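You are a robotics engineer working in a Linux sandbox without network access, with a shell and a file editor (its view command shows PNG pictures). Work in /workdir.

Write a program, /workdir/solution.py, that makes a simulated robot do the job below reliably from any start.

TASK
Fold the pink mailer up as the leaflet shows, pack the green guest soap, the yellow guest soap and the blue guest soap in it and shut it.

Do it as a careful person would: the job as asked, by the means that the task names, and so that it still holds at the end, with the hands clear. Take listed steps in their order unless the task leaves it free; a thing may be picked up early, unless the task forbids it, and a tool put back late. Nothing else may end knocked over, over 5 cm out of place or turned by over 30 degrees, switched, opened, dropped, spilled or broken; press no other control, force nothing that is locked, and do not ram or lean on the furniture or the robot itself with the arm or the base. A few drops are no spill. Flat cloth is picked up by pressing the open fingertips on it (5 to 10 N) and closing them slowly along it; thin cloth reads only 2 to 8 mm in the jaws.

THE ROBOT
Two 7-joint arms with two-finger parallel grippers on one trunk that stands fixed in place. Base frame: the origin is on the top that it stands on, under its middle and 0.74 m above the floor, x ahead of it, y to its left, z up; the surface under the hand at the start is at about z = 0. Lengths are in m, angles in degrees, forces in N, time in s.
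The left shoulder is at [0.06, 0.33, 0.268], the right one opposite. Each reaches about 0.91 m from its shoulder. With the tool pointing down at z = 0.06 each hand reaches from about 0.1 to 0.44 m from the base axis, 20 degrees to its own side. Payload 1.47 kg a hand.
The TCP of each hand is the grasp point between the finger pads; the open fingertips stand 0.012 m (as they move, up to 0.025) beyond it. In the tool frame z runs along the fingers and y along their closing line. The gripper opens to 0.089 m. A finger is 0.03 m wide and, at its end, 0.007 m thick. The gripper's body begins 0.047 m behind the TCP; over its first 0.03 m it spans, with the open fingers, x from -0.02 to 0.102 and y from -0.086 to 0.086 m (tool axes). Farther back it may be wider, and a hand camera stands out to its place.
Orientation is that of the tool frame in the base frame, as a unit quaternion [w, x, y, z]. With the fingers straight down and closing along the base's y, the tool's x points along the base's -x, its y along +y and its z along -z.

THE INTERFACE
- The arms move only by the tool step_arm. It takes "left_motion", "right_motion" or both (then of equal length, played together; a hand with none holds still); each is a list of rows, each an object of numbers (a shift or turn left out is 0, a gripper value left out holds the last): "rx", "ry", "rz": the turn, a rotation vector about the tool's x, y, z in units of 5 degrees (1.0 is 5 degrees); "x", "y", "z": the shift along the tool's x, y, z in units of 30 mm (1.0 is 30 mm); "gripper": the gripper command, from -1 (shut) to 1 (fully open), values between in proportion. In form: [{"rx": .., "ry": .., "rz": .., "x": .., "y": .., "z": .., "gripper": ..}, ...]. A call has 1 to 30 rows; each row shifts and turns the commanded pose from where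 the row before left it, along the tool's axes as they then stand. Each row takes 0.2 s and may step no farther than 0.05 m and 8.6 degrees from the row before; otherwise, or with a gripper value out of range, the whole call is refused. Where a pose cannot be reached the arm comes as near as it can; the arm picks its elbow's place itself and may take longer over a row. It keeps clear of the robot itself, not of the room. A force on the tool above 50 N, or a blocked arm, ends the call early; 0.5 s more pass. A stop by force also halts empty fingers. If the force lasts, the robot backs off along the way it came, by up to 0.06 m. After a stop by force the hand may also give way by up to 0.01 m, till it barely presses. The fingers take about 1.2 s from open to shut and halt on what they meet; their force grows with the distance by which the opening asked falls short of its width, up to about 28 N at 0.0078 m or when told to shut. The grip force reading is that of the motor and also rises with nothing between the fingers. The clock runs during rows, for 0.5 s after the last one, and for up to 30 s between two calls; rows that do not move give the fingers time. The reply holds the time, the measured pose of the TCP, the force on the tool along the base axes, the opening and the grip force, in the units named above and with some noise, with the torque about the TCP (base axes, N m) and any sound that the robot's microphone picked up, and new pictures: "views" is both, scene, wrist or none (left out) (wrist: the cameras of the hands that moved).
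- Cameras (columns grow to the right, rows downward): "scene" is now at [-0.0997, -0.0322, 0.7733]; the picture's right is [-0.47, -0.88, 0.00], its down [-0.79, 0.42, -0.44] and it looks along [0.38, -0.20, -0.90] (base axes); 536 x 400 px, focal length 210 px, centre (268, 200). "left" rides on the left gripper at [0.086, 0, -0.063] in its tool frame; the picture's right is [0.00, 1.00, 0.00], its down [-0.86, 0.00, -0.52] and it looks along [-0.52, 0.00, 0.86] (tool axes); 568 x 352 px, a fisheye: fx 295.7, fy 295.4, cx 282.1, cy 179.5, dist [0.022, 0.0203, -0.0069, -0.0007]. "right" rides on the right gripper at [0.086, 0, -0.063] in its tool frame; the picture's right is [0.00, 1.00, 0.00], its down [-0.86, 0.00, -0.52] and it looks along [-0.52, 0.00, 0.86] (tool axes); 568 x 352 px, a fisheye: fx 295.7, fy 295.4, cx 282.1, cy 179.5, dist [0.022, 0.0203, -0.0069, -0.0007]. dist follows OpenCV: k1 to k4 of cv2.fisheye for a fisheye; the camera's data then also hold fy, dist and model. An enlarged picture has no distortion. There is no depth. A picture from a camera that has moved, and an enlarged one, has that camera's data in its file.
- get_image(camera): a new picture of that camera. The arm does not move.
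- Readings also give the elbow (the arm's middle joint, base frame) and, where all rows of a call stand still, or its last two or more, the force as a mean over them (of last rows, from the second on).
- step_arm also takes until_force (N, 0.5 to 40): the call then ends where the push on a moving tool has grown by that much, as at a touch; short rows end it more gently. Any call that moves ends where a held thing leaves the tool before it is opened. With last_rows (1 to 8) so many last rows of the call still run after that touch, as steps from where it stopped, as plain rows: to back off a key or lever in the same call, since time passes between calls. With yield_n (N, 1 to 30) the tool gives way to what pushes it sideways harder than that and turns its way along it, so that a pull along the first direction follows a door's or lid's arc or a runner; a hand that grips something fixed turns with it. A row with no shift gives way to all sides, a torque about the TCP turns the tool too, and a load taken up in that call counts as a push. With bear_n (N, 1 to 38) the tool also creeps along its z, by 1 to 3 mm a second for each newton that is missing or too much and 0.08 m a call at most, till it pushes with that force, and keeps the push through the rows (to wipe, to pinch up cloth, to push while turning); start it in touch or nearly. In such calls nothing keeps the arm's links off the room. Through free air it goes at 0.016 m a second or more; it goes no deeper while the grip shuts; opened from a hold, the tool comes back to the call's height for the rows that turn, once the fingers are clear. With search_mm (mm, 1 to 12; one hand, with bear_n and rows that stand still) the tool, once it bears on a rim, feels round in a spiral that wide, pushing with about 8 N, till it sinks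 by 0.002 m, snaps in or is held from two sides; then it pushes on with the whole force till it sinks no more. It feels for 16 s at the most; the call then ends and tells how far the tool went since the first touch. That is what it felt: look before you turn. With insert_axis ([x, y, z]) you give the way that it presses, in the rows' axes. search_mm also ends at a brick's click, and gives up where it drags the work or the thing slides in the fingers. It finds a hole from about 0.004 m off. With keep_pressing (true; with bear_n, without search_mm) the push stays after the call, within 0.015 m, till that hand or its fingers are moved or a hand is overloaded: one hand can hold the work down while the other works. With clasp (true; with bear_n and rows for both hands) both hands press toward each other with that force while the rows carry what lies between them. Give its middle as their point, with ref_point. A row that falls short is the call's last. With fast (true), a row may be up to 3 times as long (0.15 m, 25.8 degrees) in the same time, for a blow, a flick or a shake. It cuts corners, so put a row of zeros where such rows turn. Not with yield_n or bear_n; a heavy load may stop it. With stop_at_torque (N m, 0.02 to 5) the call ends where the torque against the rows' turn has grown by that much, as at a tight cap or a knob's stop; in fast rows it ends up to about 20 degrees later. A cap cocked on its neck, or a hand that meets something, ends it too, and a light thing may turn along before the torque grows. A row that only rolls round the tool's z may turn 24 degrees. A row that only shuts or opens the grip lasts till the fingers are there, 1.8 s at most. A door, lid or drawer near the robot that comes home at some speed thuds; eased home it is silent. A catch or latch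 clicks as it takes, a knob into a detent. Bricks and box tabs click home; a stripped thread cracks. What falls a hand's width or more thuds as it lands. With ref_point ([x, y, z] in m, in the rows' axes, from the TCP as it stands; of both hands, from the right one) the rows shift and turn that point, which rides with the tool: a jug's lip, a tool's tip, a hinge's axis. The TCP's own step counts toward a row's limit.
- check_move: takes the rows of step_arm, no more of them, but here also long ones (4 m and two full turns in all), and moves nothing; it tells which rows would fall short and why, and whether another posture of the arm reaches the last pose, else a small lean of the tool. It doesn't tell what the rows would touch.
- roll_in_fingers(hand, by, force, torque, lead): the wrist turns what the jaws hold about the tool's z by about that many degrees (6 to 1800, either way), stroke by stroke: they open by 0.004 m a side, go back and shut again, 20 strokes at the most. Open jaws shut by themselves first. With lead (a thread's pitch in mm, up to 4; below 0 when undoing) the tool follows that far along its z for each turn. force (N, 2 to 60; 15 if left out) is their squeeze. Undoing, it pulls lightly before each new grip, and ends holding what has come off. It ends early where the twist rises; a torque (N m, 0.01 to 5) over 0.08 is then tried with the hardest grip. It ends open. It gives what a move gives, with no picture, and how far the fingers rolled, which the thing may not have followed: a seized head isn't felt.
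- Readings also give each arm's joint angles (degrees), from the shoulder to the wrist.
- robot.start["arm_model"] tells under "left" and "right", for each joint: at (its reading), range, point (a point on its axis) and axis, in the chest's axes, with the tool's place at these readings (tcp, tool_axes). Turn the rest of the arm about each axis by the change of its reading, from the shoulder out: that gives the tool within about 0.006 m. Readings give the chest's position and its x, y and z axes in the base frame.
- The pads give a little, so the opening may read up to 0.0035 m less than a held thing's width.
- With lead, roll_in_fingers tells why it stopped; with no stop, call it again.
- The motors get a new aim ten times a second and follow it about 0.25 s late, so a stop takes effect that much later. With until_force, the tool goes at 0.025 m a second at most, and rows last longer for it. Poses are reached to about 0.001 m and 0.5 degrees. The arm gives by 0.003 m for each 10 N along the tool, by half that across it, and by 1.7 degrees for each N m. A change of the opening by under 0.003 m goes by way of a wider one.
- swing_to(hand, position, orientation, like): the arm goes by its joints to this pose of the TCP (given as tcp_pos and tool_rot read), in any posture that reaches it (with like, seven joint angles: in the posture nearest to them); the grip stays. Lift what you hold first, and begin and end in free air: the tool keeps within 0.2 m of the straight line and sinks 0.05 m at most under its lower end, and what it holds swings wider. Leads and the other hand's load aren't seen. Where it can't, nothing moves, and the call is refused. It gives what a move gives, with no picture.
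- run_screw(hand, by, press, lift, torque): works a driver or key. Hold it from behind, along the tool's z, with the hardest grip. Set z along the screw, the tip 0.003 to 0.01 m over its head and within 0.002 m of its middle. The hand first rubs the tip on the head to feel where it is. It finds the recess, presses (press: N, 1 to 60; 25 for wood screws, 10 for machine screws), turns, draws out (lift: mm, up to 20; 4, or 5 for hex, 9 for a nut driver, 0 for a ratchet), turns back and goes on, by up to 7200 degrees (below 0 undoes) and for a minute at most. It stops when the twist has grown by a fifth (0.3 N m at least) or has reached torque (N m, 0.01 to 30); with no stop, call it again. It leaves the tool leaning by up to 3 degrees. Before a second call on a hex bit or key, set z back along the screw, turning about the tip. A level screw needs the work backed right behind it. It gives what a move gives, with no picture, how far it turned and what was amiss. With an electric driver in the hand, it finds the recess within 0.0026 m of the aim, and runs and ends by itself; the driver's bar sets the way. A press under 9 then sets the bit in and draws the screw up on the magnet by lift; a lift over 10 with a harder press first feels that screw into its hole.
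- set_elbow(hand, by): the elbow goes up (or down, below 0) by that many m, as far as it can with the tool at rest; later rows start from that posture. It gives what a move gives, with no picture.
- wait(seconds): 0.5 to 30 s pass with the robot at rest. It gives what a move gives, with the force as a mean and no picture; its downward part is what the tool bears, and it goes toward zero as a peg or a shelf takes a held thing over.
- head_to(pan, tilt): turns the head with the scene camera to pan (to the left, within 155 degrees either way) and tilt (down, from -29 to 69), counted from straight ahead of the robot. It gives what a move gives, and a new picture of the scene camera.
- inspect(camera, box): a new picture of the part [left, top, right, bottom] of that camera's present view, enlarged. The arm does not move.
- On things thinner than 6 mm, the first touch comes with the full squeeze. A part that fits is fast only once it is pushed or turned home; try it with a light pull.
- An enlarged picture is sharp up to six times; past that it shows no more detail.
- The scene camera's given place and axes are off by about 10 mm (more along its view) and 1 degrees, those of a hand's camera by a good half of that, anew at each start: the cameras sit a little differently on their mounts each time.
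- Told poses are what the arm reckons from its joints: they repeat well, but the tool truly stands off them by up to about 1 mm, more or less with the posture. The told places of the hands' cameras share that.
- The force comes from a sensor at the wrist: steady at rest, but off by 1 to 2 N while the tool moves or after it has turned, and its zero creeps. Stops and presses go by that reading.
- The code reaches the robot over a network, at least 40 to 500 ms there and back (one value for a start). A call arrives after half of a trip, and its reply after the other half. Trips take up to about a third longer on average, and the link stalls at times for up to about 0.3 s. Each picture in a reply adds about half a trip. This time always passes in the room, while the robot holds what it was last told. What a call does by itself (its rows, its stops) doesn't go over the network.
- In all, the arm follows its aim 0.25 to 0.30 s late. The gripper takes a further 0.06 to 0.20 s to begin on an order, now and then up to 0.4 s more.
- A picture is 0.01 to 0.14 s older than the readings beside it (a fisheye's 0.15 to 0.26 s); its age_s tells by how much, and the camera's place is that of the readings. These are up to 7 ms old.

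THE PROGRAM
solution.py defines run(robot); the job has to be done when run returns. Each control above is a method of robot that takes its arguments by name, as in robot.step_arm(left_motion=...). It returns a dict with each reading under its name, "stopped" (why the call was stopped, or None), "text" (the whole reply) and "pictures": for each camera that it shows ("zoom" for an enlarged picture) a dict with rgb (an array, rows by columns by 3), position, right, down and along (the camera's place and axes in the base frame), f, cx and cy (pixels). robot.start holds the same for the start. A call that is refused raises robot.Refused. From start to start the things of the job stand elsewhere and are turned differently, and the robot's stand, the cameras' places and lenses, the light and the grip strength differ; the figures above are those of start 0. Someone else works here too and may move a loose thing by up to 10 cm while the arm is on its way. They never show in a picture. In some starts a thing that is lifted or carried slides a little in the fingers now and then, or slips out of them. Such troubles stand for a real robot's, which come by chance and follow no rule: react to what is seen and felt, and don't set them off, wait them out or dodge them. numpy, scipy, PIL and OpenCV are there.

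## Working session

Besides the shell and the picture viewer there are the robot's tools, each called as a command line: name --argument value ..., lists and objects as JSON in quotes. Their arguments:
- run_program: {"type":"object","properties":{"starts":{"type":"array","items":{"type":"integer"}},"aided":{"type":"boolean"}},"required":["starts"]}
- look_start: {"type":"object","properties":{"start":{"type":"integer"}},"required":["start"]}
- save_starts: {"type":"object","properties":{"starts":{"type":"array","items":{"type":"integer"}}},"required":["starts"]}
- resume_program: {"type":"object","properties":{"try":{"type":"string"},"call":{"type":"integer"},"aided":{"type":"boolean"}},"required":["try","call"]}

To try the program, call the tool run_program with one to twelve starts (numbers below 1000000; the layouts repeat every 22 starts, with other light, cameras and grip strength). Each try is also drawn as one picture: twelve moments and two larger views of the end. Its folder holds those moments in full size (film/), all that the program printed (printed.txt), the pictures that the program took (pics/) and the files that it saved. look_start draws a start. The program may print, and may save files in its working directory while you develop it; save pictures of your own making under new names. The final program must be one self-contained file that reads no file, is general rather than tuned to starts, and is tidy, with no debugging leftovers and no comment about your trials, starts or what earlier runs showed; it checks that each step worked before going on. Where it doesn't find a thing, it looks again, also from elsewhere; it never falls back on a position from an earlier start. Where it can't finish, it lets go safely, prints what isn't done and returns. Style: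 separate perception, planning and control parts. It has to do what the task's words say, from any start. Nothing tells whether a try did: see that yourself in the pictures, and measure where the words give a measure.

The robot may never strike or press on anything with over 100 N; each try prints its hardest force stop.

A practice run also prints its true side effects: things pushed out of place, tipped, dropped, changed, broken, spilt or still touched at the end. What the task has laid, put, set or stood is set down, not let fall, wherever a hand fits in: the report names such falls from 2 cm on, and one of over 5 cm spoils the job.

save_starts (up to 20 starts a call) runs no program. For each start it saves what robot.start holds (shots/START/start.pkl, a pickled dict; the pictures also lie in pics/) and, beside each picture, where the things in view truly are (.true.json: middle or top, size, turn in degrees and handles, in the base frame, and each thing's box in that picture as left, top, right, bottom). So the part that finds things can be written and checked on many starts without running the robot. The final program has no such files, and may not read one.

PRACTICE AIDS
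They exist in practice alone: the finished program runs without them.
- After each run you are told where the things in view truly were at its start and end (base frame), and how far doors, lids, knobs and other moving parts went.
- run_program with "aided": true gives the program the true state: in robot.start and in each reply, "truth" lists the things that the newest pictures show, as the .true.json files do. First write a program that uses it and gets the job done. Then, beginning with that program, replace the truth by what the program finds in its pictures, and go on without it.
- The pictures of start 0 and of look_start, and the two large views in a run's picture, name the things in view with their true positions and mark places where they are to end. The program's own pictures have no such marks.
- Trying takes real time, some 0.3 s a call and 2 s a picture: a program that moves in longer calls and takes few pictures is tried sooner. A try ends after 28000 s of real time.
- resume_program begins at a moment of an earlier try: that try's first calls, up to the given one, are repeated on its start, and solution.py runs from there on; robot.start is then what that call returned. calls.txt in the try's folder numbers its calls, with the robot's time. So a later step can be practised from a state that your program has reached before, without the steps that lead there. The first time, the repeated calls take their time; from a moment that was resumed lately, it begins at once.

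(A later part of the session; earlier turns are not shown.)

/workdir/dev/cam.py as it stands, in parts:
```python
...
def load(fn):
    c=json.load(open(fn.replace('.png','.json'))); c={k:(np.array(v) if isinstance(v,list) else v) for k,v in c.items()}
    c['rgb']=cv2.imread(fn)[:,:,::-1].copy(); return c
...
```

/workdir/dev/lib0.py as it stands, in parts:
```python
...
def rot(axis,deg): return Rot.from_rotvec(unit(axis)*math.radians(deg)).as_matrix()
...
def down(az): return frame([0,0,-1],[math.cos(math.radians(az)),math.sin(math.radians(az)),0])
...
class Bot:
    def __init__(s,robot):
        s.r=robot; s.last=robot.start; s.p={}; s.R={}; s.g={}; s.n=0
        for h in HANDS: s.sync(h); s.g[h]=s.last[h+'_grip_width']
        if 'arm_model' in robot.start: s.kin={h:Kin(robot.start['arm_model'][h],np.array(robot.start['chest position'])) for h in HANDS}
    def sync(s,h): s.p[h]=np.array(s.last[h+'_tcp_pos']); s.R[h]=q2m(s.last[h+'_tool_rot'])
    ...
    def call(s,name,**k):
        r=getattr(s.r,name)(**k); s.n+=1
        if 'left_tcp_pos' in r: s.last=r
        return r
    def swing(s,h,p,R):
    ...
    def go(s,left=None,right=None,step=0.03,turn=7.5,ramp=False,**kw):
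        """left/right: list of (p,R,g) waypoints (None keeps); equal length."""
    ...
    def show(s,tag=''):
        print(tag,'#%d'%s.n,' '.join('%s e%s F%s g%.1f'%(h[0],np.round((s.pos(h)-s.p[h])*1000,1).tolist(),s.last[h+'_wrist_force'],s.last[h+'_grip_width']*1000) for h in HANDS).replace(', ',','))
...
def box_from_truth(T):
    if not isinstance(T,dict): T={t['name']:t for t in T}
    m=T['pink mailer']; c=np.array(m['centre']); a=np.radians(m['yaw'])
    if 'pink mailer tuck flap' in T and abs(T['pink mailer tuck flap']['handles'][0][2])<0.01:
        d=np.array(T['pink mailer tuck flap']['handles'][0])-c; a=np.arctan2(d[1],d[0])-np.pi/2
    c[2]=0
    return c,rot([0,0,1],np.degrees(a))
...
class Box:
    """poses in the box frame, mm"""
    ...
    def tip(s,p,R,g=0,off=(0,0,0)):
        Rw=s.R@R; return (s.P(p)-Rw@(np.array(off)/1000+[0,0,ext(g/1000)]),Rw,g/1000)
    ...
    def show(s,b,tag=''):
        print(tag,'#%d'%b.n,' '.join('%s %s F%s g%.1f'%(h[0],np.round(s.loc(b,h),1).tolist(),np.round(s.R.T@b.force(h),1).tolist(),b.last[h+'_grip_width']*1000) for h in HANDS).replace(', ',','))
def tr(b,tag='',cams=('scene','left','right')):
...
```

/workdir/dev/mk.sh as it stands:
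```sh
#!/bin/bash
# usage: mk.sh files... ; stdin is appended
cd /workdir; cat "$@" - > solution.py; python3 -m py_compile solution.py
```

run_program --starts '[17]' --aided true

```text
start 17: the program ran to its end; ended at 207 s after 78 calls; force stops 0; side effects: mailer lid is still touched; picture: runs/013_start17/film.png
truly, at the start (base frame, m): pink mailer middle [0.146, -0.009, 0.002], turned -96.0 degrees; green guest soap middle [0.308, 0.194, 0.01], turned 11.0 degrees; pink mailer inside top [0.15, -0.009, 0.003], turned -96.0 degrees; yellow guest soap middle [0.191, 0.273, 0.01], turned -173.0 degrees; blue guest soap middle [0.37, -0.271, 0.01], turned -147.0 degrees; coffee soap bar middle [0.378, 0.33, 0.029], turned -92.0 degrees; mailer leaflet middle [0.503, 0.03, 0.133], turned -81.0 degrees; pink mailer tuck flap middle [0.372, -0.033, 0.002], turned to -0.0 degrees (shut 90.0, open 0.0); pink mailer right lid wing middle [0.289, -0.136, 0.002], turned to 0.0 degrees (shut 90.0, open 0.0); pink mailer lid middle [0.3, -0.025, 0.002], turned to -0.0 degrees (shut 90.0, open 0.0); pink mailer right back ear middle [0.209, -0.139, 0.002], turned to 0.0 degrees (shut 90.0, open 0.0); pink mailer back wall middle [0.224, -0.017, 0.002], turned to -0.0 degrees (shut 90.0, open 0.0); pink mailer left lid wing middle [0.312, 0.085, 0.002], turned to 0.0 degrees (shut 90.0, open 0.0); pink mailer left back ear middle [0.235, 0.105, 0.002], turned to 0.0 degrees (shut 90.0, open 0.0); pink mailer left inner wall middle [0.166, 0.179, 0.002], turned to 0.0 degrees (shut 90.0, open 0.0); pink mailer right outer wall middle [0.132, -0.138, 0.002], turned to -0.0 degrees (shut 90.0, open 0.0)
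truly, at the end (base frame, m): pink mailer middle [0.15, 0.053, 0.002], turned -98.0 degrees; green guest soap middle [0.308, 0.194, 0.01], turned 11.0 degrees; pink mailer inside top [0.154, 0.053, 0.003], turned -98.0 degrees; yellow guest soap middle [0.195, 0.291, 0.01], turned 172.0 degrees; blue guest soap middle [0.37, -0.271, 0.01], turned -147.0 degrees; pink mailer lid middle [0.303, 0.032, 0.002], turned to 0.0 degrees (shut 90.0, open 0.0); pink mailer tuck flap middle [0.375, 0.022, 0.002], turned to 0.3 degrees (shut 90.0, open 0.0); pink mailer back wall middle [0.228, 0.042, 0.002], turned to -0.0 degrees (shut 90.0, open 0.0); pink mailer left lid wing middle [0.319, 0.142, 0.002], turned to 0.3 degrees (shut 90.0, open 0.0); pink mailer right lid wing middle [0.289, -0.076, 0.01], turned to 26.9 degrees (shut 90.0, open 0.0); pink mailer right back ear middle [0.209, -0.078, 0.002], turned to 0.7 degrees (shut 90.0, open 0.0); pink mailer left back ear middle [0.243, 0.164, 0.002], turned to 0.2 degrees (shut 90.0, open 0.0); pink mailer right inner wall middle [0.124, -0.134, 0.002], turned to -0.0 degrees (shut 90.0, open 0.0); pink mailer right wall top middle [0.128, -0.105, 0.002], turned to -0.0 degrees (shut 90.0, open 0.0); mailer leaflet middle [0.51, 0.032, 0.133], turned -83.0 degrees; pink mailer right outer wall middle [0.132, -0.075, 0.002], turned to 0.0 degrees (shut 90.0, open 0.0)
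truly, parts that move: pink mailer tuck flap turns from 90 (shut) to 0 (open) degrees: -0 at the start, -0 to 0.4 on the way, 0.3 at the end; pink mailer right lid wing turns from 90 (shut) to 0 (open) degrees: 0 at the start, 0 to 54.4 on the way, 26.9 at the end; pink mailer lid turns from 90 (shut) to 0 (open) degrees: -0 at the start, -0 to -0 on the way, 0 at the end; pink mailer right back ear turns from 90 (shut) to 0 (open) degrees: 0 at the start, 0 to 0.8 on the way, 0.7 at the end; pink mailer back wall turns from 90 (shut) to 0 (open) degrees: -0 at the start, -0 to -0 on the way, -0 at the end; pink mailer left lid wing turns from 90 (shut) to 0 (open) degrees: 0 at the start, 0 to 0.3 on the way, 0.3 at the end; pink mailer left back ear turns from 90 (shut) to 0 (open) degrees: 0 at the start, 0 to 0.2 on the way, 0.2 at the end; pink mailer left inner wall turns from 90 (shut) to 0 (open) degrees: 0 at the start, 0 to 0 on the way, 0 at the end
 #4 l [-59.3,160.8,6.0] F[-3.4,-2.5,14.2] g0.0 r [157.1,165.4,0.1] F[-0.1,-0.1,0.1] g0.0
 #5 l [-59.3,160.8,6.0] F[-3.5,-3.0,14.7] g0.0 r [150.6,164.6,0.0] F[3.5,-0.2,1.3] g0.0
[ 4.68  0.43 -0.39]   T  #8 ([0.146, -0.009, 0.002], -96.0, 0) RLW=3
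[ 3.88  0.15 -0.94]   T  #11 ([0.146, -0.009, 0.002], -96.0, 0) RLW=7
[ 4.21  0.43 -1.14]   T  #14 ([0.146, -0.009, 0.002], -96.0, 0) RLW=15
[ 7.27 -0.4   0.71]   T  #17 ([0.146, -0.008, 0.002], -96.0, 0) RLW=24
[ 9.12 -0.61  4.7 ]   T  #20 ([0.147, -0.008, 0.002], -96.0, 0) RLW=39
[ 7.36 -2.67  6.82]   T  #23 ([0.147, -0.008, 0.002], -96.0, 0) RLW=54
[15.21  0.49  7.3 ]   T held #27 ([0.149, 0.006, 0.002], -96.0, 0) RBE=1 RLW=24
   T free #29 ([0.149, 0.005, 0.002], -97.0, 0) RBE=1 RLW=27
[17.46 -0.18  8.32]   T held #33 ([0.149, 0.014, 0.002], -97.0, 0) RBE=1 RLW=28
   T free #35 ([0.149, 0.013, 0.002], -97.0, 0) RBE=1 RLW=27
[17.01 -0.87  7.37]   T held #39 ([0.15, 0.023, 0.002], -97.0, 0) RBE=1 RLW=26
   T free #41 ([0.149, 0.022, 0.002], -97.0, 0) RBE=1 RLW=27
   T 30s #43 ([0.149, 0.022, 0.002], -97.0, 0) RBE=1 RLW=27
   T free after 20s hold #47 ([0.149, 0.023, 0.002], -97.0, 0) RBE=1 RLW=27
[17.12 -0.84  7.67]   T held #51 ([0.15, 0.031, 0.002], -97.0, 0) RBE=1 RLW=27
   T free #53 ([0.15, 0.03, 0.002], -97.0, 0) RBE=1 RLW=27
[17.51 -0.12  7.5 ]   T held #57 ([0.15, 0.04, 0.002], -98.0, 0) RBE=1 RLW=27
   T free #59 ([0.15, 0.038, 0.002], -98.0, 0) RBE=1 RLW=27
[17.23 -0.16  7.19]   T held #63 ([0.15, 0.049, 0.002], -98.0, 0) RBE=1 RLW=26
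   T free #65 ([0.15, 0.047, 0.002], -98.0, 0) RBE=1 RLW=27
   T 30s #67 ([0.15, 0.047, 0.002], -98.0, 0) RBE=1 RLW=27
   T free after 20s hold #71 ([0.15, 0.048, 0.002], -98.0, 0) RBE=1 RLW=27
[16.9  -0.23  6.44]   T held #75 ([0.15, 0.055, 0.002], -98.0, 0) RBE=1 RLW=22
   T free #77 ([0.15, 0.053, 0.002], -98.0, 0) RBE=1 RLW=27
```

```bash
cd /workdir && dev/mk.sh dev/lib0.py <<'EOF'
def run(robot):
    b=Bot(robot); b.cam=robot.start['pictures']['scene']
    B=Box(*box_from_truth(robot.start['truth']))
    b.swing('left',[0.25,0.12,0.25],down(90)); b.swing('right',[0.27,-0.17,0.25],down(-90))
    RL=rot([0,1,0],-15)@down(180); RR=down(0); o=(-16,0,0)
    T=lambda x,z:B.tip([x,165,z],RR,off=o)
    b.go(left=B.tip([-70,160,15],RL),right=T(141,15))
    b.go(left=B.tip([-70,160,1],RL),right=T(141,-0.5),step=0.004)
    b.go(right=T(133.5,-0.5),step=0.002)
    b.go(right=[T(92+41.5*math.cos(a)+1.5*math.sin(a),1-1.5*math.cos(a)+41.5*math.sin(a)) for a in np.radians(np.arange(3,61,6))]); B.show(b); tr(b,cams=('right',))
    b.go(right=[T(135,38),T(145,15)]); th=tr(b,cams=('right',))['pink mailer right lid wing']['now']
    def pt(d,L=43.7,dl=7):
        a=math.radians(d)
        if d<=90: return (92+L*math.cos(a)+1.5*math.sin(a),1.5+L*math.sin(a)-dl)
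        return (92+(L-dl)*math.cos(a)+1.5*math.sin(a),1.5+(L-dl)*math.sin(a)-1.5*math.cos(a))
    for top in (75,90,105,120,135,150,170):
        b.go(right=[T(*pt(d)) for d in np.linspace(th-10,top,12)]); b.call('wait',seconds=0.5); print(top,np.round(B.R.T@b.last['right_mean force'],2),end=''); tr(b,'held',cams=('right','scene'))
        b.go(right=[T(*pt(d)) for d in np.linspace(top,top*0.4-10,8)]); th=tr(b,'free',cams=('right','scene')).get('pink mailer right lid wing',{'now':th})['now']
        if top in (90,135):
            b.call('wait',seconds=30); tr(b,'30s',cams=('right',))
            b.go(right=[T(*pt(d)) for d in np.linspace(th-10,top,12)]); b.call('wait',seconds=20)
            b.go(right=[T(*pt(d)) for d in np.linspace(top,top*0.4-10,8)]); tr(b,'free after 20s hold',cams=('right',))
    b.call('head_to',pan=150,tilt=-20)
EOF
```

```text
(no output)
```

run_program --starts '[17]' --aided true

```text
start 17: the program ran to its end; ended at 197 s after 71 calls; force stops 0; side effects: mailer lid is still touched; picture: runs/014_start17/film.png
truly, at the start (base frame, m): pink mailer middle [0.146, -0.009, 0.002], turned -96.0 degrees; green guest soap middle [0.308, 0.194, 0.01], turned 11.0 degrees; pink mailer inside top [0.15, -0.009, 0.003], turned -96.0 degrees; yellow guest soap middle [0.191, 0.273, 0.01], turned -173.0 degrees; blue guest soap middle [0.37, -0.271, 0.01], turned -147.0 degrees; coffee soap bar middle [0.378, 0.33, 0.029], turned -92.0 degrees; mailer leaflet middle [0.503, 0.03, 0.133], turned -81.0 degrees; pink mailer tuck flap middle [0.372, -0.033, 0.002], turned to -0.0 degrees (shut 90.0, open 0.0); pink mailer right lid wing middle [0.289, -0.136, 0.002], turned to 0.0 degrees (shut 90.0, open 0.0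); pink mailer lid middle [0.3, -0.025, 0.002], turned to -0.0 degrees (shut 90.0, open 0.0); pink mailer right back ear middle [0.209, -0.139, 0.002], turned to 0.0 degrees (shut 90.0, open 0.0); pink mailer back wall middle [0.224, -0.017, 0.002], turned to -0.0 degrees (shut 90.0, open 0.0); pink mailer left lid wing middle [0.312, 0.085, 0.002], turned to 0.0 degrees (shut 90.0, open 0.0); pink mailer left back ear middle [0.235, 0.105, 0.002], turned to 0.0 degrees (shut 90.0, open 0.0); pink mailer left inner wall middle [0.166, 0.179, 0.002], turned to 0.0 degrees (shut 90.0, open 0.0); pink mailer right outer wall middle [0.132, -0.138, 0.002], turned to -0.0 degrees (shut 90.0, open 0.0)
truly, at the end (base frame, m): pink mailer middle [0.148, -0.009, 0.002], turned -97.0 degrees; green guest soap middle [0.308, 0.194, 0.01], turned 11.0 degrees; pink mailer inside top [0.152, -0.009, 0.003], turned -97.0 degrees; yellow guest soap middle [0.191, 0.273, 0.01], turned -173.0 degrees; blue guest soap middle [0.37, -0.271, 0.01], turned -147.0 degrees; pink mailer left lid wing middle [0.314, 0.084, 0.002], turned to 0.8 degrees (shut 90.0, open 0.0); pink mailer right lid wing middle [0.292, -0.116, 0.021], turned to 95.7 degrees (shut 90.0, open 0.0); pink mailer lid middle [0.301, -0.026, 0.002], turned to 0.0 degrees (shut 90.0, open 0.0); pink mailer left back ear middle [0.238, 0.104, 0.002], turned to 0.8 degrees (shut 90.0, open 0.0); pink mailer right back ear middle [0.21, -0.139, 0.002], turned to -0.0 degrees (shut 90.0, open 0.0); pink mailer tuck flap middle [0.374, -0.035, 0.002], turned to 0.2 degrees (shut 90.0, open 0.0); pink mailer back wall middle [0.225, -0.018, 0.002], turned to -0.0 degrees (shut 90.0, open 0.0); pink mailer left outer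 wall middle [0.162, 0.12, 0.002], turned to 0.5 degrees (shut 90.0, open 0.0); pink mailer right outer wall middle [0.133, -0.138, 0.002], turned to -0.0 degrees (shut 90.0, open 0.0); pink mailer right wall top middle [0.13, -0.168, 0.002], turned to -0.0 degrees (shut 90.0, open 0.0); pink mailer right inner wall middle [0.126, -0.196, 0.002], turned to -0.0 degrees (shut 90.0, open 0.0)
truly, parts that move: pink mailer tuck flap turns from 90 (shut) to 0 (open) degrees: -0 at the start, -0 to 0.2 on the way, 0.2 at the end; pink mailer right lid wing turns from 90 (shut) to 0 (open) degrees: 0 at the start, 0 to 168.1 on the way, 95.7 at the end; pink mailer lid turns from 90 (shut) to 0 (open) degrees: -0 at the start, -0 to -0 on the way, 0 at the end; pink mailer right back ear turns from 90 (shut) to 0 (open) degrees: 0 at the start, 0 to 0 on the way, -0 at the end; pink mailer back wall turns from 90 (shut) to 0 (open) degrees: -0 at the start, -0.1 to -0 on the way, -0 at the end; pink mailer left lid wing turns from 90 (shut) to 0 (open) degrees: 0 at the start, 0 to 0.8 on the way, 0.8 at the end; pink mailer left back ear turns from 90 (shut) to 0 (open) degrees: 0 at the start, 0 to 0.9 on the way, 0.8 at the end; pink mailer left inner wall turns from 90 (shut) to 0 (open) degrees: 0 at the start, 0 to 0 on the way, 0 at the end
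 #6 l [-70.0,160.8,5.9] F[-5.0,-3.3,16.1] g0.0 r [133.7,164.1,35.6] F[6.9,-1.3,5.4] g0.0
   T  #7 ([0.147, -0.009, 0.002], -96.0, 0) LBE=1 LLW=1 LOW=1 RLW=52
   T  #9 ([0.147, -0.009, 0.002], -96.0, 0) LBE=1 LLW=1 LOW=1 RLW=22
75 [ 1.17 -1.14  0.02]   T held #13 ([0.147, -0.009, 0.002], -96.0, 0) LBE=1 LLW=1 LOW=1 RLW=73
   T free #16 ([0.147, -0.009, 0.002], -96.0, 0) LBE=1 LLW=1 LOW=1 RLW=38
90 [ 1.32 -0.7  -0.56]   T held #20 ([0.147, -0.009, 0.002], -96.0, 0) LBE=1 LLW=1 LOW=1 RLW=88
   T free #23 ([0.147, -0.009, 0.002], -96.0, 0) LBE=1 LLW=1 LOW=1 RLW=47
   T 30s #25 ([0.147, -0.009, 0.002], -96.0, 0) LBE=1 LLW=1 LOW=1 RLW=47
   T free after 20s hold #29 ([0.147, -0.009, 0.002], -96.0, 0) LBE=1 LLW=1 RLW=51
105 [ 1.31 -0.16 -0.03]   T held #33 ([0.147, -0.009, 0.002], -96.0, 0) LBE=1 LLW=1 RLW=103
   T free #36 ([0.148, -0.009, 0.002], -96.0, 0) LBE=1 LLW=1 RLW=57
120 [ 1.   -0.24  0.67]   T held #40 ([0.148, -0.009, 0.002], -96.0, 0) LBE=1 LLW=1 RLW=118
   T free #43 ([0.148, -0.009, 0.002], -96.0, 0) LBE=1 LLW=1 RLW=66
135 [1.08 0.19 0.5 ]   T held #47 ([0.148, -0.009, 0.002], -96.0, 0) LBE=1 LLW=1 RLW=133
   T free #50 ([0.148, -0.009, 0.002], -96.0, 0) LBE=1 LLW=1 RLW=75
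   T 30s #52 ([0.148, -0.009, 0.002], -96.0, 0) LBE=1 LLW=1 RLW=75
   T free after 20s hold #56 ([0.148, -0.009, 0.002], -96.0, 0) LBE=1 LLW=1 RLW=79
150 [0.76 0.05 0.84]   T held #60 ([0.148, -0.009, 0.002], -96.0, 0) LBE=1 LLW=1 RLW=148
   T free #63 ([0.148, -0.009, 0.002], -96.0, 0) LBE=1 LLW=1 RLW=85
170 [ 0.05 -0.06  1.01]   T held #67 ([0.148, -0.009, 0.002], -97.0, 0) LBE=1 LLW=1 RLW=168
   T free #70 ([0.148, -0.009, 0.002], -97.0, 0) LBE=1 LLW=1 RLW=96
```

```bash
cd /workdir
cat > dev/ctl.py <<'EOF'
import math
import numpy as np
import cv2
from scipy.spatial.transform import Rotation

LEFT, RIGHT = -1, 1
NAME = {LEFT: "left", RIGHT: "right"}
WIDE = 88.8

class Trouble(Exception):
    """A step did not work."""

def sin(a): return math.sin(math.radians(a))
def cos(a): return math.cos(math.radians(a))
def turn(rotvec_deg): return Rotation.from_rotvec(np.radians(rotvec_deg)).as_matrix()
def spin(a): return np.array([[cos(a), -sin(a)], [sin(a), cos(a)]])
def wrap(a): return (a + 180) % 360 - 180
def from_quat(q): return Rotation.from_quat([q[1], q[2], q[3], q[0]]).as_matrix()

def finger_reach(gap):
    return float(np.interp(gap, [0, 20, 40, 60, 75, WIDE], [24.5, 25.3, 24.3, 21.2, 17.4, 12.3]))

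def tool_axes(pose):
    az, lx, ly = pose[3:6]
    return turn([-ly, lx, 0]) @ np.array([[cos(az), sin(az), 0], [sin(az), -cos(az), 0], [0, 0, -1]])

def tcp_of(pose):
    R = tool_axes(pose)
    return pose[:3] - R[:, 2] * finger_reach(pose[6]), R

class Arm:
    def __init__(self, model, chest):
        self.at = np.array(model["at"]); self.range = np.array(model["range"])
        self.points = (np.array(model["point"]) + chest) * 1000
        self.axes = np.array(model["axis"]); self.axes /= np.linalg.norm(self.axes, axis=1)[:, None]
        self.tcp = (np.array(model["tcp"]) + chest) * 1000; self.tool = np.array(model["tool_axes"]).T
    def forward(self, q):
        R, t, points, axes = np.eye(3), np.zeros(3), [], []
        for point, axis, step in zip(self.points, self.axes, turn(self.axes * (q - self.at)[:, None])):
            points.append(R @ point + t); axes.append(R @ axis)
            t = t + R @ (point - step @ point); R = R @ step
        return R @ self.tcp + t, R @ self.tool, np.array(points), np.array(axes)
    def posture(self, pose):
        goal, R = tcp_of(pose); sense = self.axes[0][2]
        bearing = math.degrees(math.atan2(*(goal - self.points[0])[1::-1]))
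        q = np.array([sense * bearing, -35, 0, 140, 0, 75, np.clip(sense * (bearing - pose[3]), -170, 170)], float)
        for _ in range(100):
            at, tool, points, axes = self.forward(q)
            miss = np.r_[(goal - at) / 300, Rotation.from_matrix(R @ tool.T).as_rotvec()]
            J = np.vstack([np.cross(axes, at - points).T / 300, axes.T])
            inverse = J.T @ np.linalg.inv(J @ J.T + 1e-4 * np.eye(6))
            step = inverse @ miss - (np.eye(7) - inverse @ J)[2] * 0.3 * math.radians(q[2])
            size = np.abs(step).max()
            q = np.clip(q + np.degrees(step) * min(1, 0.2 / max(size, 1e-9)), self.range[:, 0] + 2, self.range[:, 1] - 2)
            if size < 1e-3: break
        return q, np.linalg.norm(miss) < 0.01

class Hands:
    def __init__(self, robot):
        self.robot, self.last = robot, robot.start
        chest = np.array(self.last["chest position"])
        self.arm = {s: Arm(self.last["arm_model"][NAME[s]], chest) for s in NAME}
        self.aim = {s: self.measured(s) for s in NAME}
        self.heard = ""
    def call(self, name, **args):
        reply = getattr(self.robot, name)(**args)
        if "left_tcp_pos" in reply: self.last = reply
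        self.heard += reply["text"]
        return reply
    def gap(self, s): return self.last[NAME[s] + "_grip_width"] * 1000
    def force(self, s): return np.array(self.last.get(NAME[s] + "_mean force", self.last[NAME[s] + "_wrist_force"]))
    def measured(self, s, gap=None):
        R = from_quat(self.last[NAME[s] + "_tool_rot"]); tail = -R[:, 2]
        gap = self.gap(s) if gap is None else gap
        tip = np.array(self.last[NAME[s] + "_tcp_pos"]) * 1000 - tail * finger_reach(gap)
        lean = tail[:2] / max(np.hypot(*tail[:2]), 1e-9) * math.degrees(math.acos(min(1, tail[2])))
        x = turn([lean[1], -lean[0], 0]) @ R[:, 0]
        joints = self.last[NAME[s] + "_joint angles"]
        about = math.degrees(math.atan2(*(tip - self.arm[s].points[0])[1::-1])) - s * joints[6]
        return np.r_[tip, about + wrap(math.degrees(math.atan2(x[1], x[0])) - about), lean, gap]
    def swing(self, s, pose):
        pose = np.r_[pose[:6], self.aim[s][6]]
        tcp, R = tcp_of(pose); x, y, z, w = Rotation.from_matrix(R).as_quat()
        reply = self.call("swing_to", hand=NAME[s], position=(tcp / 1000).tolist(), orientation=[w, x, y, z], like=self.arm[s].posture(pose)[0].tolist())
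        self.aim[s] = self.measured(s) if reply["stopped"] else pose
    def _row(self, s, pose):
        (p0, R0), (p1, R1) = tcp_of(self.aim[s]), tcp_of(pose)
        values = np.r_[R0.T @ (p1 - p0) / 30, np.degrees(Rotation.from_matrix(R0.T @ R1).as_rotvec()) / 5]
        row = dict(zip(("x", "y", "z", "rx", "ry", "rz"), values.tolist()))
        if pose[6] != self.aim[s][6]: row["gripper"] = float(np.clip(2 * pose[6] / WIDE - 1, -1, 1))
        self.aim[s] = pose
        return row
    def move(self, paths, pace=35, **options):
        paths = {s: np.vstack([self.aim[s], np.reshape(p, (-1, 7))]) for s, p in paths.items()}
        fine = {s: [] for s in paths}
        for i in range(1, max(map(len, paths.values()))):
            legs = {s: (p[min(i - 1, len(p) - 1)], p[min(i, len(p) - 1)]) for s, p in paths.items()}
            n = 1
            for a, b in legs.values():
                n = max(n, math.ceil(np.linalg.norm((b - a)[:3]) / pace), math.ceil(np.linalg.norm((b - a)[3:6]) / 7))
            for s, (a, b) in legs.items():
                fine[s] += [np.r_[(a + (b - a) * k / n)[:6], b[6]] for k in range(1, n + 1)]
        for first in range(0, max(map(len, fine.values())), 30):
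            rows = {NAME[s] + "_motion": [self._row(s, p) for p in fine[s][first:first + 30]] for s in fine}
            reply = self.call("step_arm", **rows, **options)
            short = "short by" in reply["text"] or "out of reach" in reply["text"]
            if reply["stopped"] or short:
                for s in fine: self.aim[s] = self.measured(s, self.aim[s][6])
                if short or "until_force" not in options: raise Trouble(reply["stopped"] or "a pose is out of reach")
                return True
        return False
    def wait(self, seconds=0.5): self.call("wait", seconds=seconds)

class Frame:
    def __init__(self, x, y, yaw): self.xy, self.yaw = np.array([x, y], float), yaw
    def point(self, X, Y, z=0): return np.r_[self.xy + spin(self.yaw) @ [X, Y], z]
    def local(self, p): return np.r_[spin(-self.yaw) @ (p[:2] - self.xy), p[2]]
    def pose(self, s, X, Y, z, az, out=0, back=0, gap=0, at=(0, 0, 0)):
        pose = np.r_[self.point(s * X, Y, z), self.yaw + 90 + s * (az - 90), spin(self.yaw) @ [s * out, back], gap]
        pose[:3] -= tool_axes(pose) @ [at[0], s * at[1], at[2]]
        return pose
EOF
python3 - <<'EOF'
import pickle
s=pickle.load(open('/workdir/shots/17/start.pkl','rb'))
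open('/workdir/dev/dbg.py','w').write('ARM_MODEL='+repr(s['arm_model'])+'''
class Dbg:
    def __init__(s,robot):
        s.r=robot; s.start=dict(robot.start); s.start.setdefault('arm_model',ARM_MODEL); s.Refused=robot.Refused; s.n=0; s.T={}
    def __getattr__(s,name):
        def f(**k):
            r=getattr(s.r,name)(**k); s.n+=1
            ex=[l for l in r['text'].split('\\n') if not l.startswith(('t:','left_','right_','chest','head pan','stops so far','hardest','taken')) and 'joints allow' not in l and 'as much as was asked' not in l]
            if ex and name not in('head_to','inspect'): print('  #%d'%s.n,' | '.join(ex)[:240])
            return r
        return f
def tr(H,tag='',cams=('scene','left','right')):
    T={}
    for c in cams:
        r=H.call('get_image',camera=c); T.update({t['name']:t for t in r.get('truth',[])})
        if c=='scene': H.scam=r['pictures']['scene']
    ab=lambda n:''.join(w[0] for w in n[12:].split()).upper()
    m=T.get('pink mailer')
    print('   T',tag,'#%d'%H.robot.n,(m['centre'],m['yaw'],m['tilt']) if m else None,' '.join(sorted('%s=%.0f'%(ab(n),t['now']) for n,t in T.items() if abs(t.get('now',0))>1.5)))
    H.T=T
    return Frame(m['centre'][0]*1000,m['centre'][1]*1000,m['yaw']) if m else None
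def show(H,B,tag=''):
    print(tag,'#%d'%H.robot.n,' '.join('%s %s F%s g%.1f'%(NAME[s][0],np.round(B.local(H.measured(s)),1).tolist(),np.round(np.r_[spin(-B.yaw)@H.force(s)[:2],H.force(s)[2]],1).tolist(),H.gap(s)) for s in NAME).replace(', ',','))
def joints(H): print('   J',*[np.round(H.last[NAME[s]+'_joint angles']).astype(int).tolist() for s in NAME])
def zoom(H,p,size=450):
    if not hasattr(H,'scam'): H.scam=H.call('get_image',camera='scene')['pictures']['scene']
    c=H.scam; d=np.array(p)/1000-c['position']; z=d@c['along']; u=c['cx']+c['f']*(d@c['right'])/z; v=c['cy']+c['f']*(d@c['down'])/z; w=c['f']*size/z/2000
    return H.call('inspect',camera='scene',box=[int(max(0,u-w)),int(max(0,v-w*.75)),int(min(535,u+w)),int(min(399,v+w*.75))])
def run(robot):
    H=Hands(Dbg(robot))
    try: main(H)
    except Trouble as e:
        import traceback; print('TROUBLE',e,[f.lineno for f in traceback.extract_tb(e.__traceback__)]); joints(H)
    H.call('head_to',pan=150,tilt=-20)
''')
EOF
cat > dev/p1.py <<'EOF'
O1,O2=0,270
def up(p,dz): return p+np.array([0,0,dz,0,0,0,0])
def mix(A,B,t): return Frame(*(A.xy+(B.xy-A.xy)*t),A.yaw+(B.yaw-A.yaw)*t)
def home(s,az): return np.array([230,-s*190,260,s*(az-90),0,0,0.])
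def lid_lift(H,B,h):
    l=-h
    H.swing(h,home(h,O2)); H.swing(l,home(l,O1)); joints(H)
    hold=lambda F,z=-2:F.pose(h,60,0,z,O2,gap=30)
    H.move({h:[hold(B,120),hold(B,12)],l:home(l,O1)}); H.move({h:hold(B)},pace=4); show(H,B,'hold'); joints(H)
    L=Frame(100,-h*70,-90)
    H.move({h:hold(L)},pace=10); show(H,L,'slid')
    L2=tr(H)
    tip=lambda F,Y,z,X=-40,out=0:F.pose(l,X,Y,z,O1,out=out,at=(0,6.5,0))
    H.move({l:[tip(L2,250,150),tip(L2,256,12)]}); H.move({l:tip(L2,256,-0.5)},pace=4); show(H,L2); joints(H)
    H.move({l:tip(L2,244,-0.5)},pace=1,until_force=3); show(H,L2,'touch')
    r=L2.local(H.measured(l))[1]-6.5-51.5-1.5
    H.move({l:tip(L2,51.5+r,-0.5)},pace=1); show(H,L2,'pre')
    for a0,a1 in ((0,10),(10,25),(25,50)):
        H.move({l:[tip(L2,51.5+(r-min(a,20)/20)*cos(a)+1.5*sin(a),1-1.5*cos(a)+(r-min(a,20)/20)*sin(a)) for a in np.linspace(a0,a1,7)[1:]]}); show(H,L2); tr(H,cams=('scene',))
    H.move({l:[tip(L2,51.5+210*cos(a),210*sin(a)) for a in (50,30)]}); tr(H,cams=('scene',))
    return L,L2
EOF
dev/mk.sh dev/ctl.py dev/dbg.py dev/p1.py <<'EOF'
def main(H):
    B=tr(H,cams=('scene',))
    lid_lift(H,B,RIGHT)
EOF
```

```text
(no output)
```

run_program --starts '[16]' --aided true

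```text
start 16: the program ran to its end; ended at 40 s after 22 calls; force stops 0; side effects: mailer is still touched; picture: runs/015_start16/film.png
truly, at the start (base frame, m): pink mailer middle [0.143, -0.045, 0.002], turned -88.0 degrees; green guest soap middle [0.342, 0.171, 0.01], turned -135.0 degrees; pink mailer inside top [0.147, -0.045, 0.003], turned -88.0 degrees; yellow guest soap middle [0.182, 0.256, 0.01], turned 6.0 degrees; blue guest soap middle [0.217, -0.326, 0.01], turned 120.0 degrees; mailer leaflet middle [0.503, -0.093, 0.133], turned -92.0 degrees; coffee soap bar middle [0.378, 0.33, 0.029], turned -92.0 degrees; pink mailer right lid wing middle [0.303, -0.15, 0.002], turned to 0.0 degrees (shut 90.0, open 0.0); pink mailer left lid wing middle [0.294, 0.072, 0.002], turned to 0.0 degrees (shut 90.0, open 0.0); pink mailer right back ear middle [0.225, -0.164, 0.002], turned to 0.0 degrees (shut 90.0, open 0.0); pink mailer tuck flap middle [0.371, -0.036, 0.002], turned to -0.0 degrees (shut 90.0, open 0.0); pink mailer lid middle [0.298, -0.039, 0.002], turned to -0.0 degrees (shut 90.0, open 0.0); pink mailer back wall middle [0.222, -0.042, 0.002], turned to -0.0 degrees (shut 90.0, open 0.0); pink mailer left back ear middle [0.215, 0.08, 0.002], turned to 0.0 degrees (shut 90.0, open 0.0); pink mailer right outer wall middle [0.149, -0.175, 0.002], turned to -0.0 degrees (shut 90.0, open 0.0); pink mailer right wall top middle [0.15, -0.205, 0.002], turned to 0.0 degrees (shut 90.0, open 0.0)
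truly, at the end (base frame, m): pink mailer middle [0.11, -0.055, 0.002], turned -89.0 degrees; green guest soap middle [0.342, 0.171, 0.01], turned -135.0 degrees; pink mailer inside top [0.114, -0.055, 0.003], turned -89.0 degrees; yellow guest soap middle [0.182, 0.256, 0.01], turned 6.0 degrees; blue guest soap middle [0.217, -0.326, 0.01], turned 120.0 degrees; pink mailer right outer wall middle [0.112, -0.185, 0.002], turned to 0.0 degrees (shut 90.0, open 0.0); pink mailer right front ear middle [0.036, -0.179, 0.002], turned to 0.1 degrees (shut 90.0, open 0.0); pink mailer right wall top middle [0.113, -0.215, 0.002], turned to -0.0 degrees (shut 90.0, open 0.0); pink mailer front wall middle [0.032, -0.057, 0.002], turned to 0.2 degrees (shut 90.0, open 0.0); pink mailer right back ear middle [0.189, -0.176, 0.002], turned to 0.0 degrees (shut 90.0, open 0.0); pink mailer back wall middle [0.188, -0.053, 0.002], turned to 0.1 degrees (shut 90.0, open 0.0); pink mailer right inner wall middle [0.113, -0.244, 0.002], turned to -0.0 degrees (shut 90.0, open 0.0); pink mailer tuck flap middle [0.337, -0.05, 0.002], turned to 1.0 degrees (shut 90.0, open 0.0); mailer leaflet middle [0.503, -0.093, 0.133], turned -92.0 degrees; pink mailer lid middle [0.264, -0.052, 0.002], turned to -0.2 degrees (shut 90.0, open 0.0); pink mailer right lid wing middle [0.267, -0.163, 0.002], turned to 0.0 degrees (shut 90.0, open 0.0)
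truly, parts that move: pink mailer right lid wing turns from 90 (shut) to 0 (open) degrees: 0 at the start, 0 to 0 on the way, 0 at the end; pink mailer left lid wing turns from 90 (shut) to 0 (open) degrees: 0 at the start, 0 to 0 on the way, 0 at the end; pink mailer right back ear turns from 90 (shut) to 0 (open) degrees: 0 at the start, 0 to 0 on the way, 0 at the end; pink mailer tuck flap turns from 90 (shut) to 0 (open) degrees: -0 at the start, -0 to 1 on the way, 1 at the end; pink mailer lid turns from 90 (shut) to 0 (open) degrees: -0 at the start, -0.2 to 4.9 on the way, -0.2 at the end; pink mailer back wall turns from 90 (shut) to 0 (open) degrees: -0 at the start, -0 to 5.6 on the way, 0.1 at the end; pink mailer left back ear turns from 90 (shut) to 0 (open) degrees: 0 at the start, 0 to 0 on the way, 0 at the end; pink mailer right outer wall turns from 90 (shut) to 0 (open) degrees: -0 at the start, -0 to -0 on the way, 0 at the end
   T  #1 ([0.143, -0.045, 0.002], -88.0, 0) 
   J [36, -54, 2, 151, 2, 83, 127] [40, -54, 0, 151, 0, 83, -140]
hold #5 l [-231.7,95.2,259.9] F[-1.6,-0.3,1.5] g0.0 r [59.1,-0.2,2.7] F[1.5,-3.5,13.2] g30.9
   J [36, -54, 3, 149, 2, 85, 127] [52, -17, 24, 174, 18, 23, -124]
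slid #6 l [-259.8,130.0,259.9] F[-1.7,-0.6,1.1] g0.0 r [55.9,3.5,2.7] F[-0.8,4.9,12.8] g30.3
   T  #9 ([0.112, -0.054, 0.002], -89.0, 0) 
 #11 l [39.9,262.5,0.1] F[-2.1,-0.4,2.3] g0.0 r [71.5,-10.0,2.5] F[-1.5,4.2,13.9] g30.3
   J [40, 29, 13, 116, -11, 37, 152] [121, -41, -66, 177, -64, 42, -62]
touch #12 l [39.8,255.7,0.0] F[0.3,-0.0,-0.2] g0.0 r [71.4,-10.8,3.1] F[-0.7,-1.1,2.9] g29.7
pre #13 l [40.7,256.0,0.0] F[0.2,1.5,1.9] g0.0 r [71.3,-10.7,3.1] F[-1.1,-1.3,3.2] g29.7
 #14 l [39.8,251.7,32.9] F[-0.2,2.3,-0.6] g0.0 r [71.6,-10.9,3.1] F[-0.2,-1.6,3.6] g29.7
   T  #15 ([0.11, -0.055, 0.002], -89.0, 0) BW=6 L=5
 #16 l [40.3,236.2,81.9] F[0.2,-0.0,0.1] g0.0 r [71.7,-10.8,3.1] F[-0.2,-1.0,3.5] g30.0
   T  #17 ([0.11, -0.055, 0.002], -89.0, 0) 
 #18 l [39.6,184.9,149.1] F[0.4,0.1,-0.4] g0.0 r [71.7,-10.8,3.1] F[-0.1,-1.0,3.5] g30.0
   T  #19 ([0.11, -0.055, 0.002], -89.0, 0) 
   T  #21 ([0.11, -0.055, 0.002], -89.0, 0)
```

```bash
cd /workdir
dev/mk.sh dev/ctl.py dev/dbg.py dev/p1.py <<'EOF'
def main(H):
    B=tr(H,cams=('scene',))
    h=RIGHT
    H.swing(LEFT,home(LEFT,O1));H.swing(h,home(h,90))
    hold=lambda F,z=-1:F.pose(h,0,110,z,90,gap=70)
    H.move({h:[hold(B,120),hold(B,12)]}); f0=H.force(h); H.move({h:hold(B)},pace=4); show(H,B,'hold'); print(f0)
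    for F in ((143,0,-90),(100,0,-90),(70,0,-90),(100,-45,-90),(100,-80,-90),(120,0,-90),(120,0,-110),(120,0,-90)):
        L=Frame(*F); H.move({h:[hold(mix(B,L,t)) for t in np.linspace(0,1,7)[1:]]}); B=L; show(H,L,F); tr(H,cams=('scene',))
    H.move({h:hold(B,30)});tr(H,cams=('scene',))
EOF
```

```text
(no output)
```

run_program --starts '[16]' --aided true

```text
start 16: the program ran to its end; ended at 23 s after 9 calls; force stops 0; side effects: mailer back is still touched; mailer lid is still touched; picture: runs/016_start16/film.png
truly, at the start (base frame, m): pink mailer middle [0.143, -0.045, 0.002], turned -88.0 degrees; green guest soap middle [0.342, 0.171, 0.01], turned -135.0 degrees; pink mailer inside top [0.147, -0.045, 0.003], turned -88.0 degrees; yellow guest soap middle [0.182, 0.256, 0.01], turned 6.0 degrees; blue guest soap middle [0.217, -0.326, 0.01], turned 120.0 degrees; mailer leaflet middle [0.503, -0.093, 0.133], turned -92.0 degrees; coffee soap bar middle [0.378, 0.33, 0.029], turned -92.0 degrees; pink mailer right lid wing middle [0.303, -0.15, 0.002], turned to 0.0 degrees (shut 90.0, open 0.0); pink mailer left lid wing middle [0.294, 0.072, 0.002], turned to 0.0 degrees (shut 90.0, open 0.0); pink mailer right back ear middle [0.225, -0.164, 0.002], turned to 0.0 degrees (shut 90.0, open 0.0); pink mailer tuck flap middle [0.371, -0.036, 0.002], turned to -0.0 degrees (shut 90.0, open 0.0); pink mailer lid middle [0.298, -0.039, 0.002], turned to -0.0 degrees (shut 90.0, open 0.0); pink mailer back wall middle [0.222, -0.042, 0.002], turned to -0.0 degrees (shut 90.0, open 0.0); pink mailer left back ear middle [0.215, 0.08, 0.002], turned to 0.0 degrees (shut 90.0, open 0.0); pink mailer right outer wall middle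 [0.149, -0.175, 0.002], turned to -0.0 degrees (shut 90.0, open 0.0); pink mailer right wall top middle [0.15, -0.205, 0.002], turned to 0.0 degrees (shut 90.0, open 0.0)
truly, at the end (base frame, m): pink mailer middle [0.134, -0.02, 0.002], turned -87.0 degrees; green guest soap middle [0.342, 0.171, 0.01], turned -135.0 degrees; pink mailer inside top [0.138, -0.02, 0.003], turned -87.0 degrees; yellow guest soap middle [0.182, 0.256, 0.01], turned 6.0 degrees; blue guest soap middle [0.217, -0.326, 0.01], turned 120.0 degrees; pink mailer back wall middle [0.212, -0.016, 0.002], turned to -0.0 degrees (shut 90.0, open 0.0); pink mailer lid middle [0.288, -0.013, 0.002], turned to 0.0 degrees (shut 90.0, open 0.0); pink mailer left lid wing middle [0.284, 0.098, 0.002], turned to 0.3 degrees (shut 90.0, open 0.0); pink mailer left back ear middle [0.205, 0.106, 0.002], turned to 0.3 degrees (shut 90.0, open 0.0); pink mailer tuck flap middle [0.361, -0.01, 0.002], turned to 0.0 degrees (shut 90.0, open 0.0); pink mailer right lid wing middle [0.294, -0.124, 0.002], turned to 0.4 degrees (shut 90.0, open 0.0); pink mailer right back ear middle [0.216, -0.139, 0.002], turned to 0.5 degrees (shut 90.0, open 0.0); pink mailer left outer wall middle [0.128, 0.11, 0.002], turned to 0.0 degrees (shut 90.0, open 0.0); pink mailer left wall top middle [0.127, 0.14, 0.002], turned to 0.0 degrees (shut 90.0, open 0.0); pink mailer right outer wall middle [0.14, -0.15, 0.002], turned to 0.1 degrees (shut 90.0, open 0.0); pink mailer front wall middle [0.056, -0.023, 0.002], turned to 0.0 degrees (shut 90.0, open 0.0)
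truly, parts that move: pink mailer right lid wing turns from 90 (shut) to 0 (open) degrees: 0 at the start, 0 to 0.4 on the way, 0.4 at the end; pink mailer left lid wing turns from 90 (shut) to 0 (open) degrees: 0 at the start, 0 to 0.3 on the way, 0.3 at the end; pink mailer right back ear turns from 90 (shut) to 0 (open) degrees: 0 at the start, 0 to 0.5 on the way, 0.5 at the end; pink mailer tuck flap turns from 90 (shut) to 0 (open) degrees: -0 at the start, -0 to -0 on the way, 0 at the end; pink mailer lid turns from 90 (shut) to 0 (open) degrees: -0 at the start, -0 to -0 on the way, 0 at the end; pink mailer back wall turns from 90 (shut) to 0 (open) degrees: -0 at the start, -0 to -0 on the way, -0 at the end; pink mailer left back ear turns from 90 (shut) to 0 (open) degrees: 0 at the start, 0 to 0.3 on the way, 0.3 at the end; pink mailer right outer wall turns from 90 (shut) to 0 (open) degrees: -0 at the start, -0 to 0.2 on the way, 0.1 at the end
   T  #1 ([0.143, -0.045, 0.002], -88.0, 0) 
hold #5 l [-231.7,95.0,259.6] F[-1.8,-0.7,1.2] g88.8 r [-0.5,110.1,2.3] F[0.8,-1.8,8.9] g70.8
[-0.2  0.4  1. ]
(143, 0, -90) #6 l [-189.9,86.9,259.6] F[-1.6,-0.6,1.3] g88.8 r [0.2,110.9,2.2] F[2.4,-0.1,10.3] g71.1
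   T  #7 ([0.144, -0.022, 0.002], -88.0, 0) 
  #8 stopped in row 3 (right hand): the held thing left the tool; the commanded pose is now the measured one
TROUBLE stopped in row 3 (right hand): the held thing left the tool; the commanded pose is now the measured one [152, 184, 109]
   J [36, -54, 2, 151, 2, 83, 127] [41, 9, 18, 147, -7, 24, 66]
```

```bash
cd /workdir && dev/mk.sh dev/ctl.py dev/dbg.py dev/p1.py <<'EOF'
def main(H):
    B=tr(H,cams=('scene',))
    h=RIGHT
    H.swing(LEFT,home(LEFT,O1));H.swing(h,home(h,90))
    sg=1
    for gap,z,pace,az,out,back in ((0,2,8,90,0,0),(0,-1,8,90,0,0),(0,-6,8,90,0,0),(0,-1,1.5,90,0,0),(0,-1,8,0,0,0),(88.8,-2,8,0,0,0),(0,5,8,90,0,20),(0,2,8,90,25,0),(0,8,8,90,25,25)):
        hold=lambda F,z=z:F.pose(h,0,130,z,az,gap=gap,out=out,back=back)
        H.move({h:[hold(B,30),hold(B,20)]}); H.wait(1); f0=H.force(h); H.move({h:hold(B)},pace=4)
        sg=1 if B.xy[1]<-20 else -1
        L=Frame(B.xy[0],B.xy[1]+sg*30,B.yaw)
        try: H.move({h:hold(L)},pace=pace)
        except Trouble as e: pass
        print(gap,z,pace,az,out,back,np.round(H.force(h)-f0,1),L.xy,end=''); H.move({h:hold(L,20)}); B=tr(H,cams=('right','scene'))
EOF
```

```text
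(no output)
```

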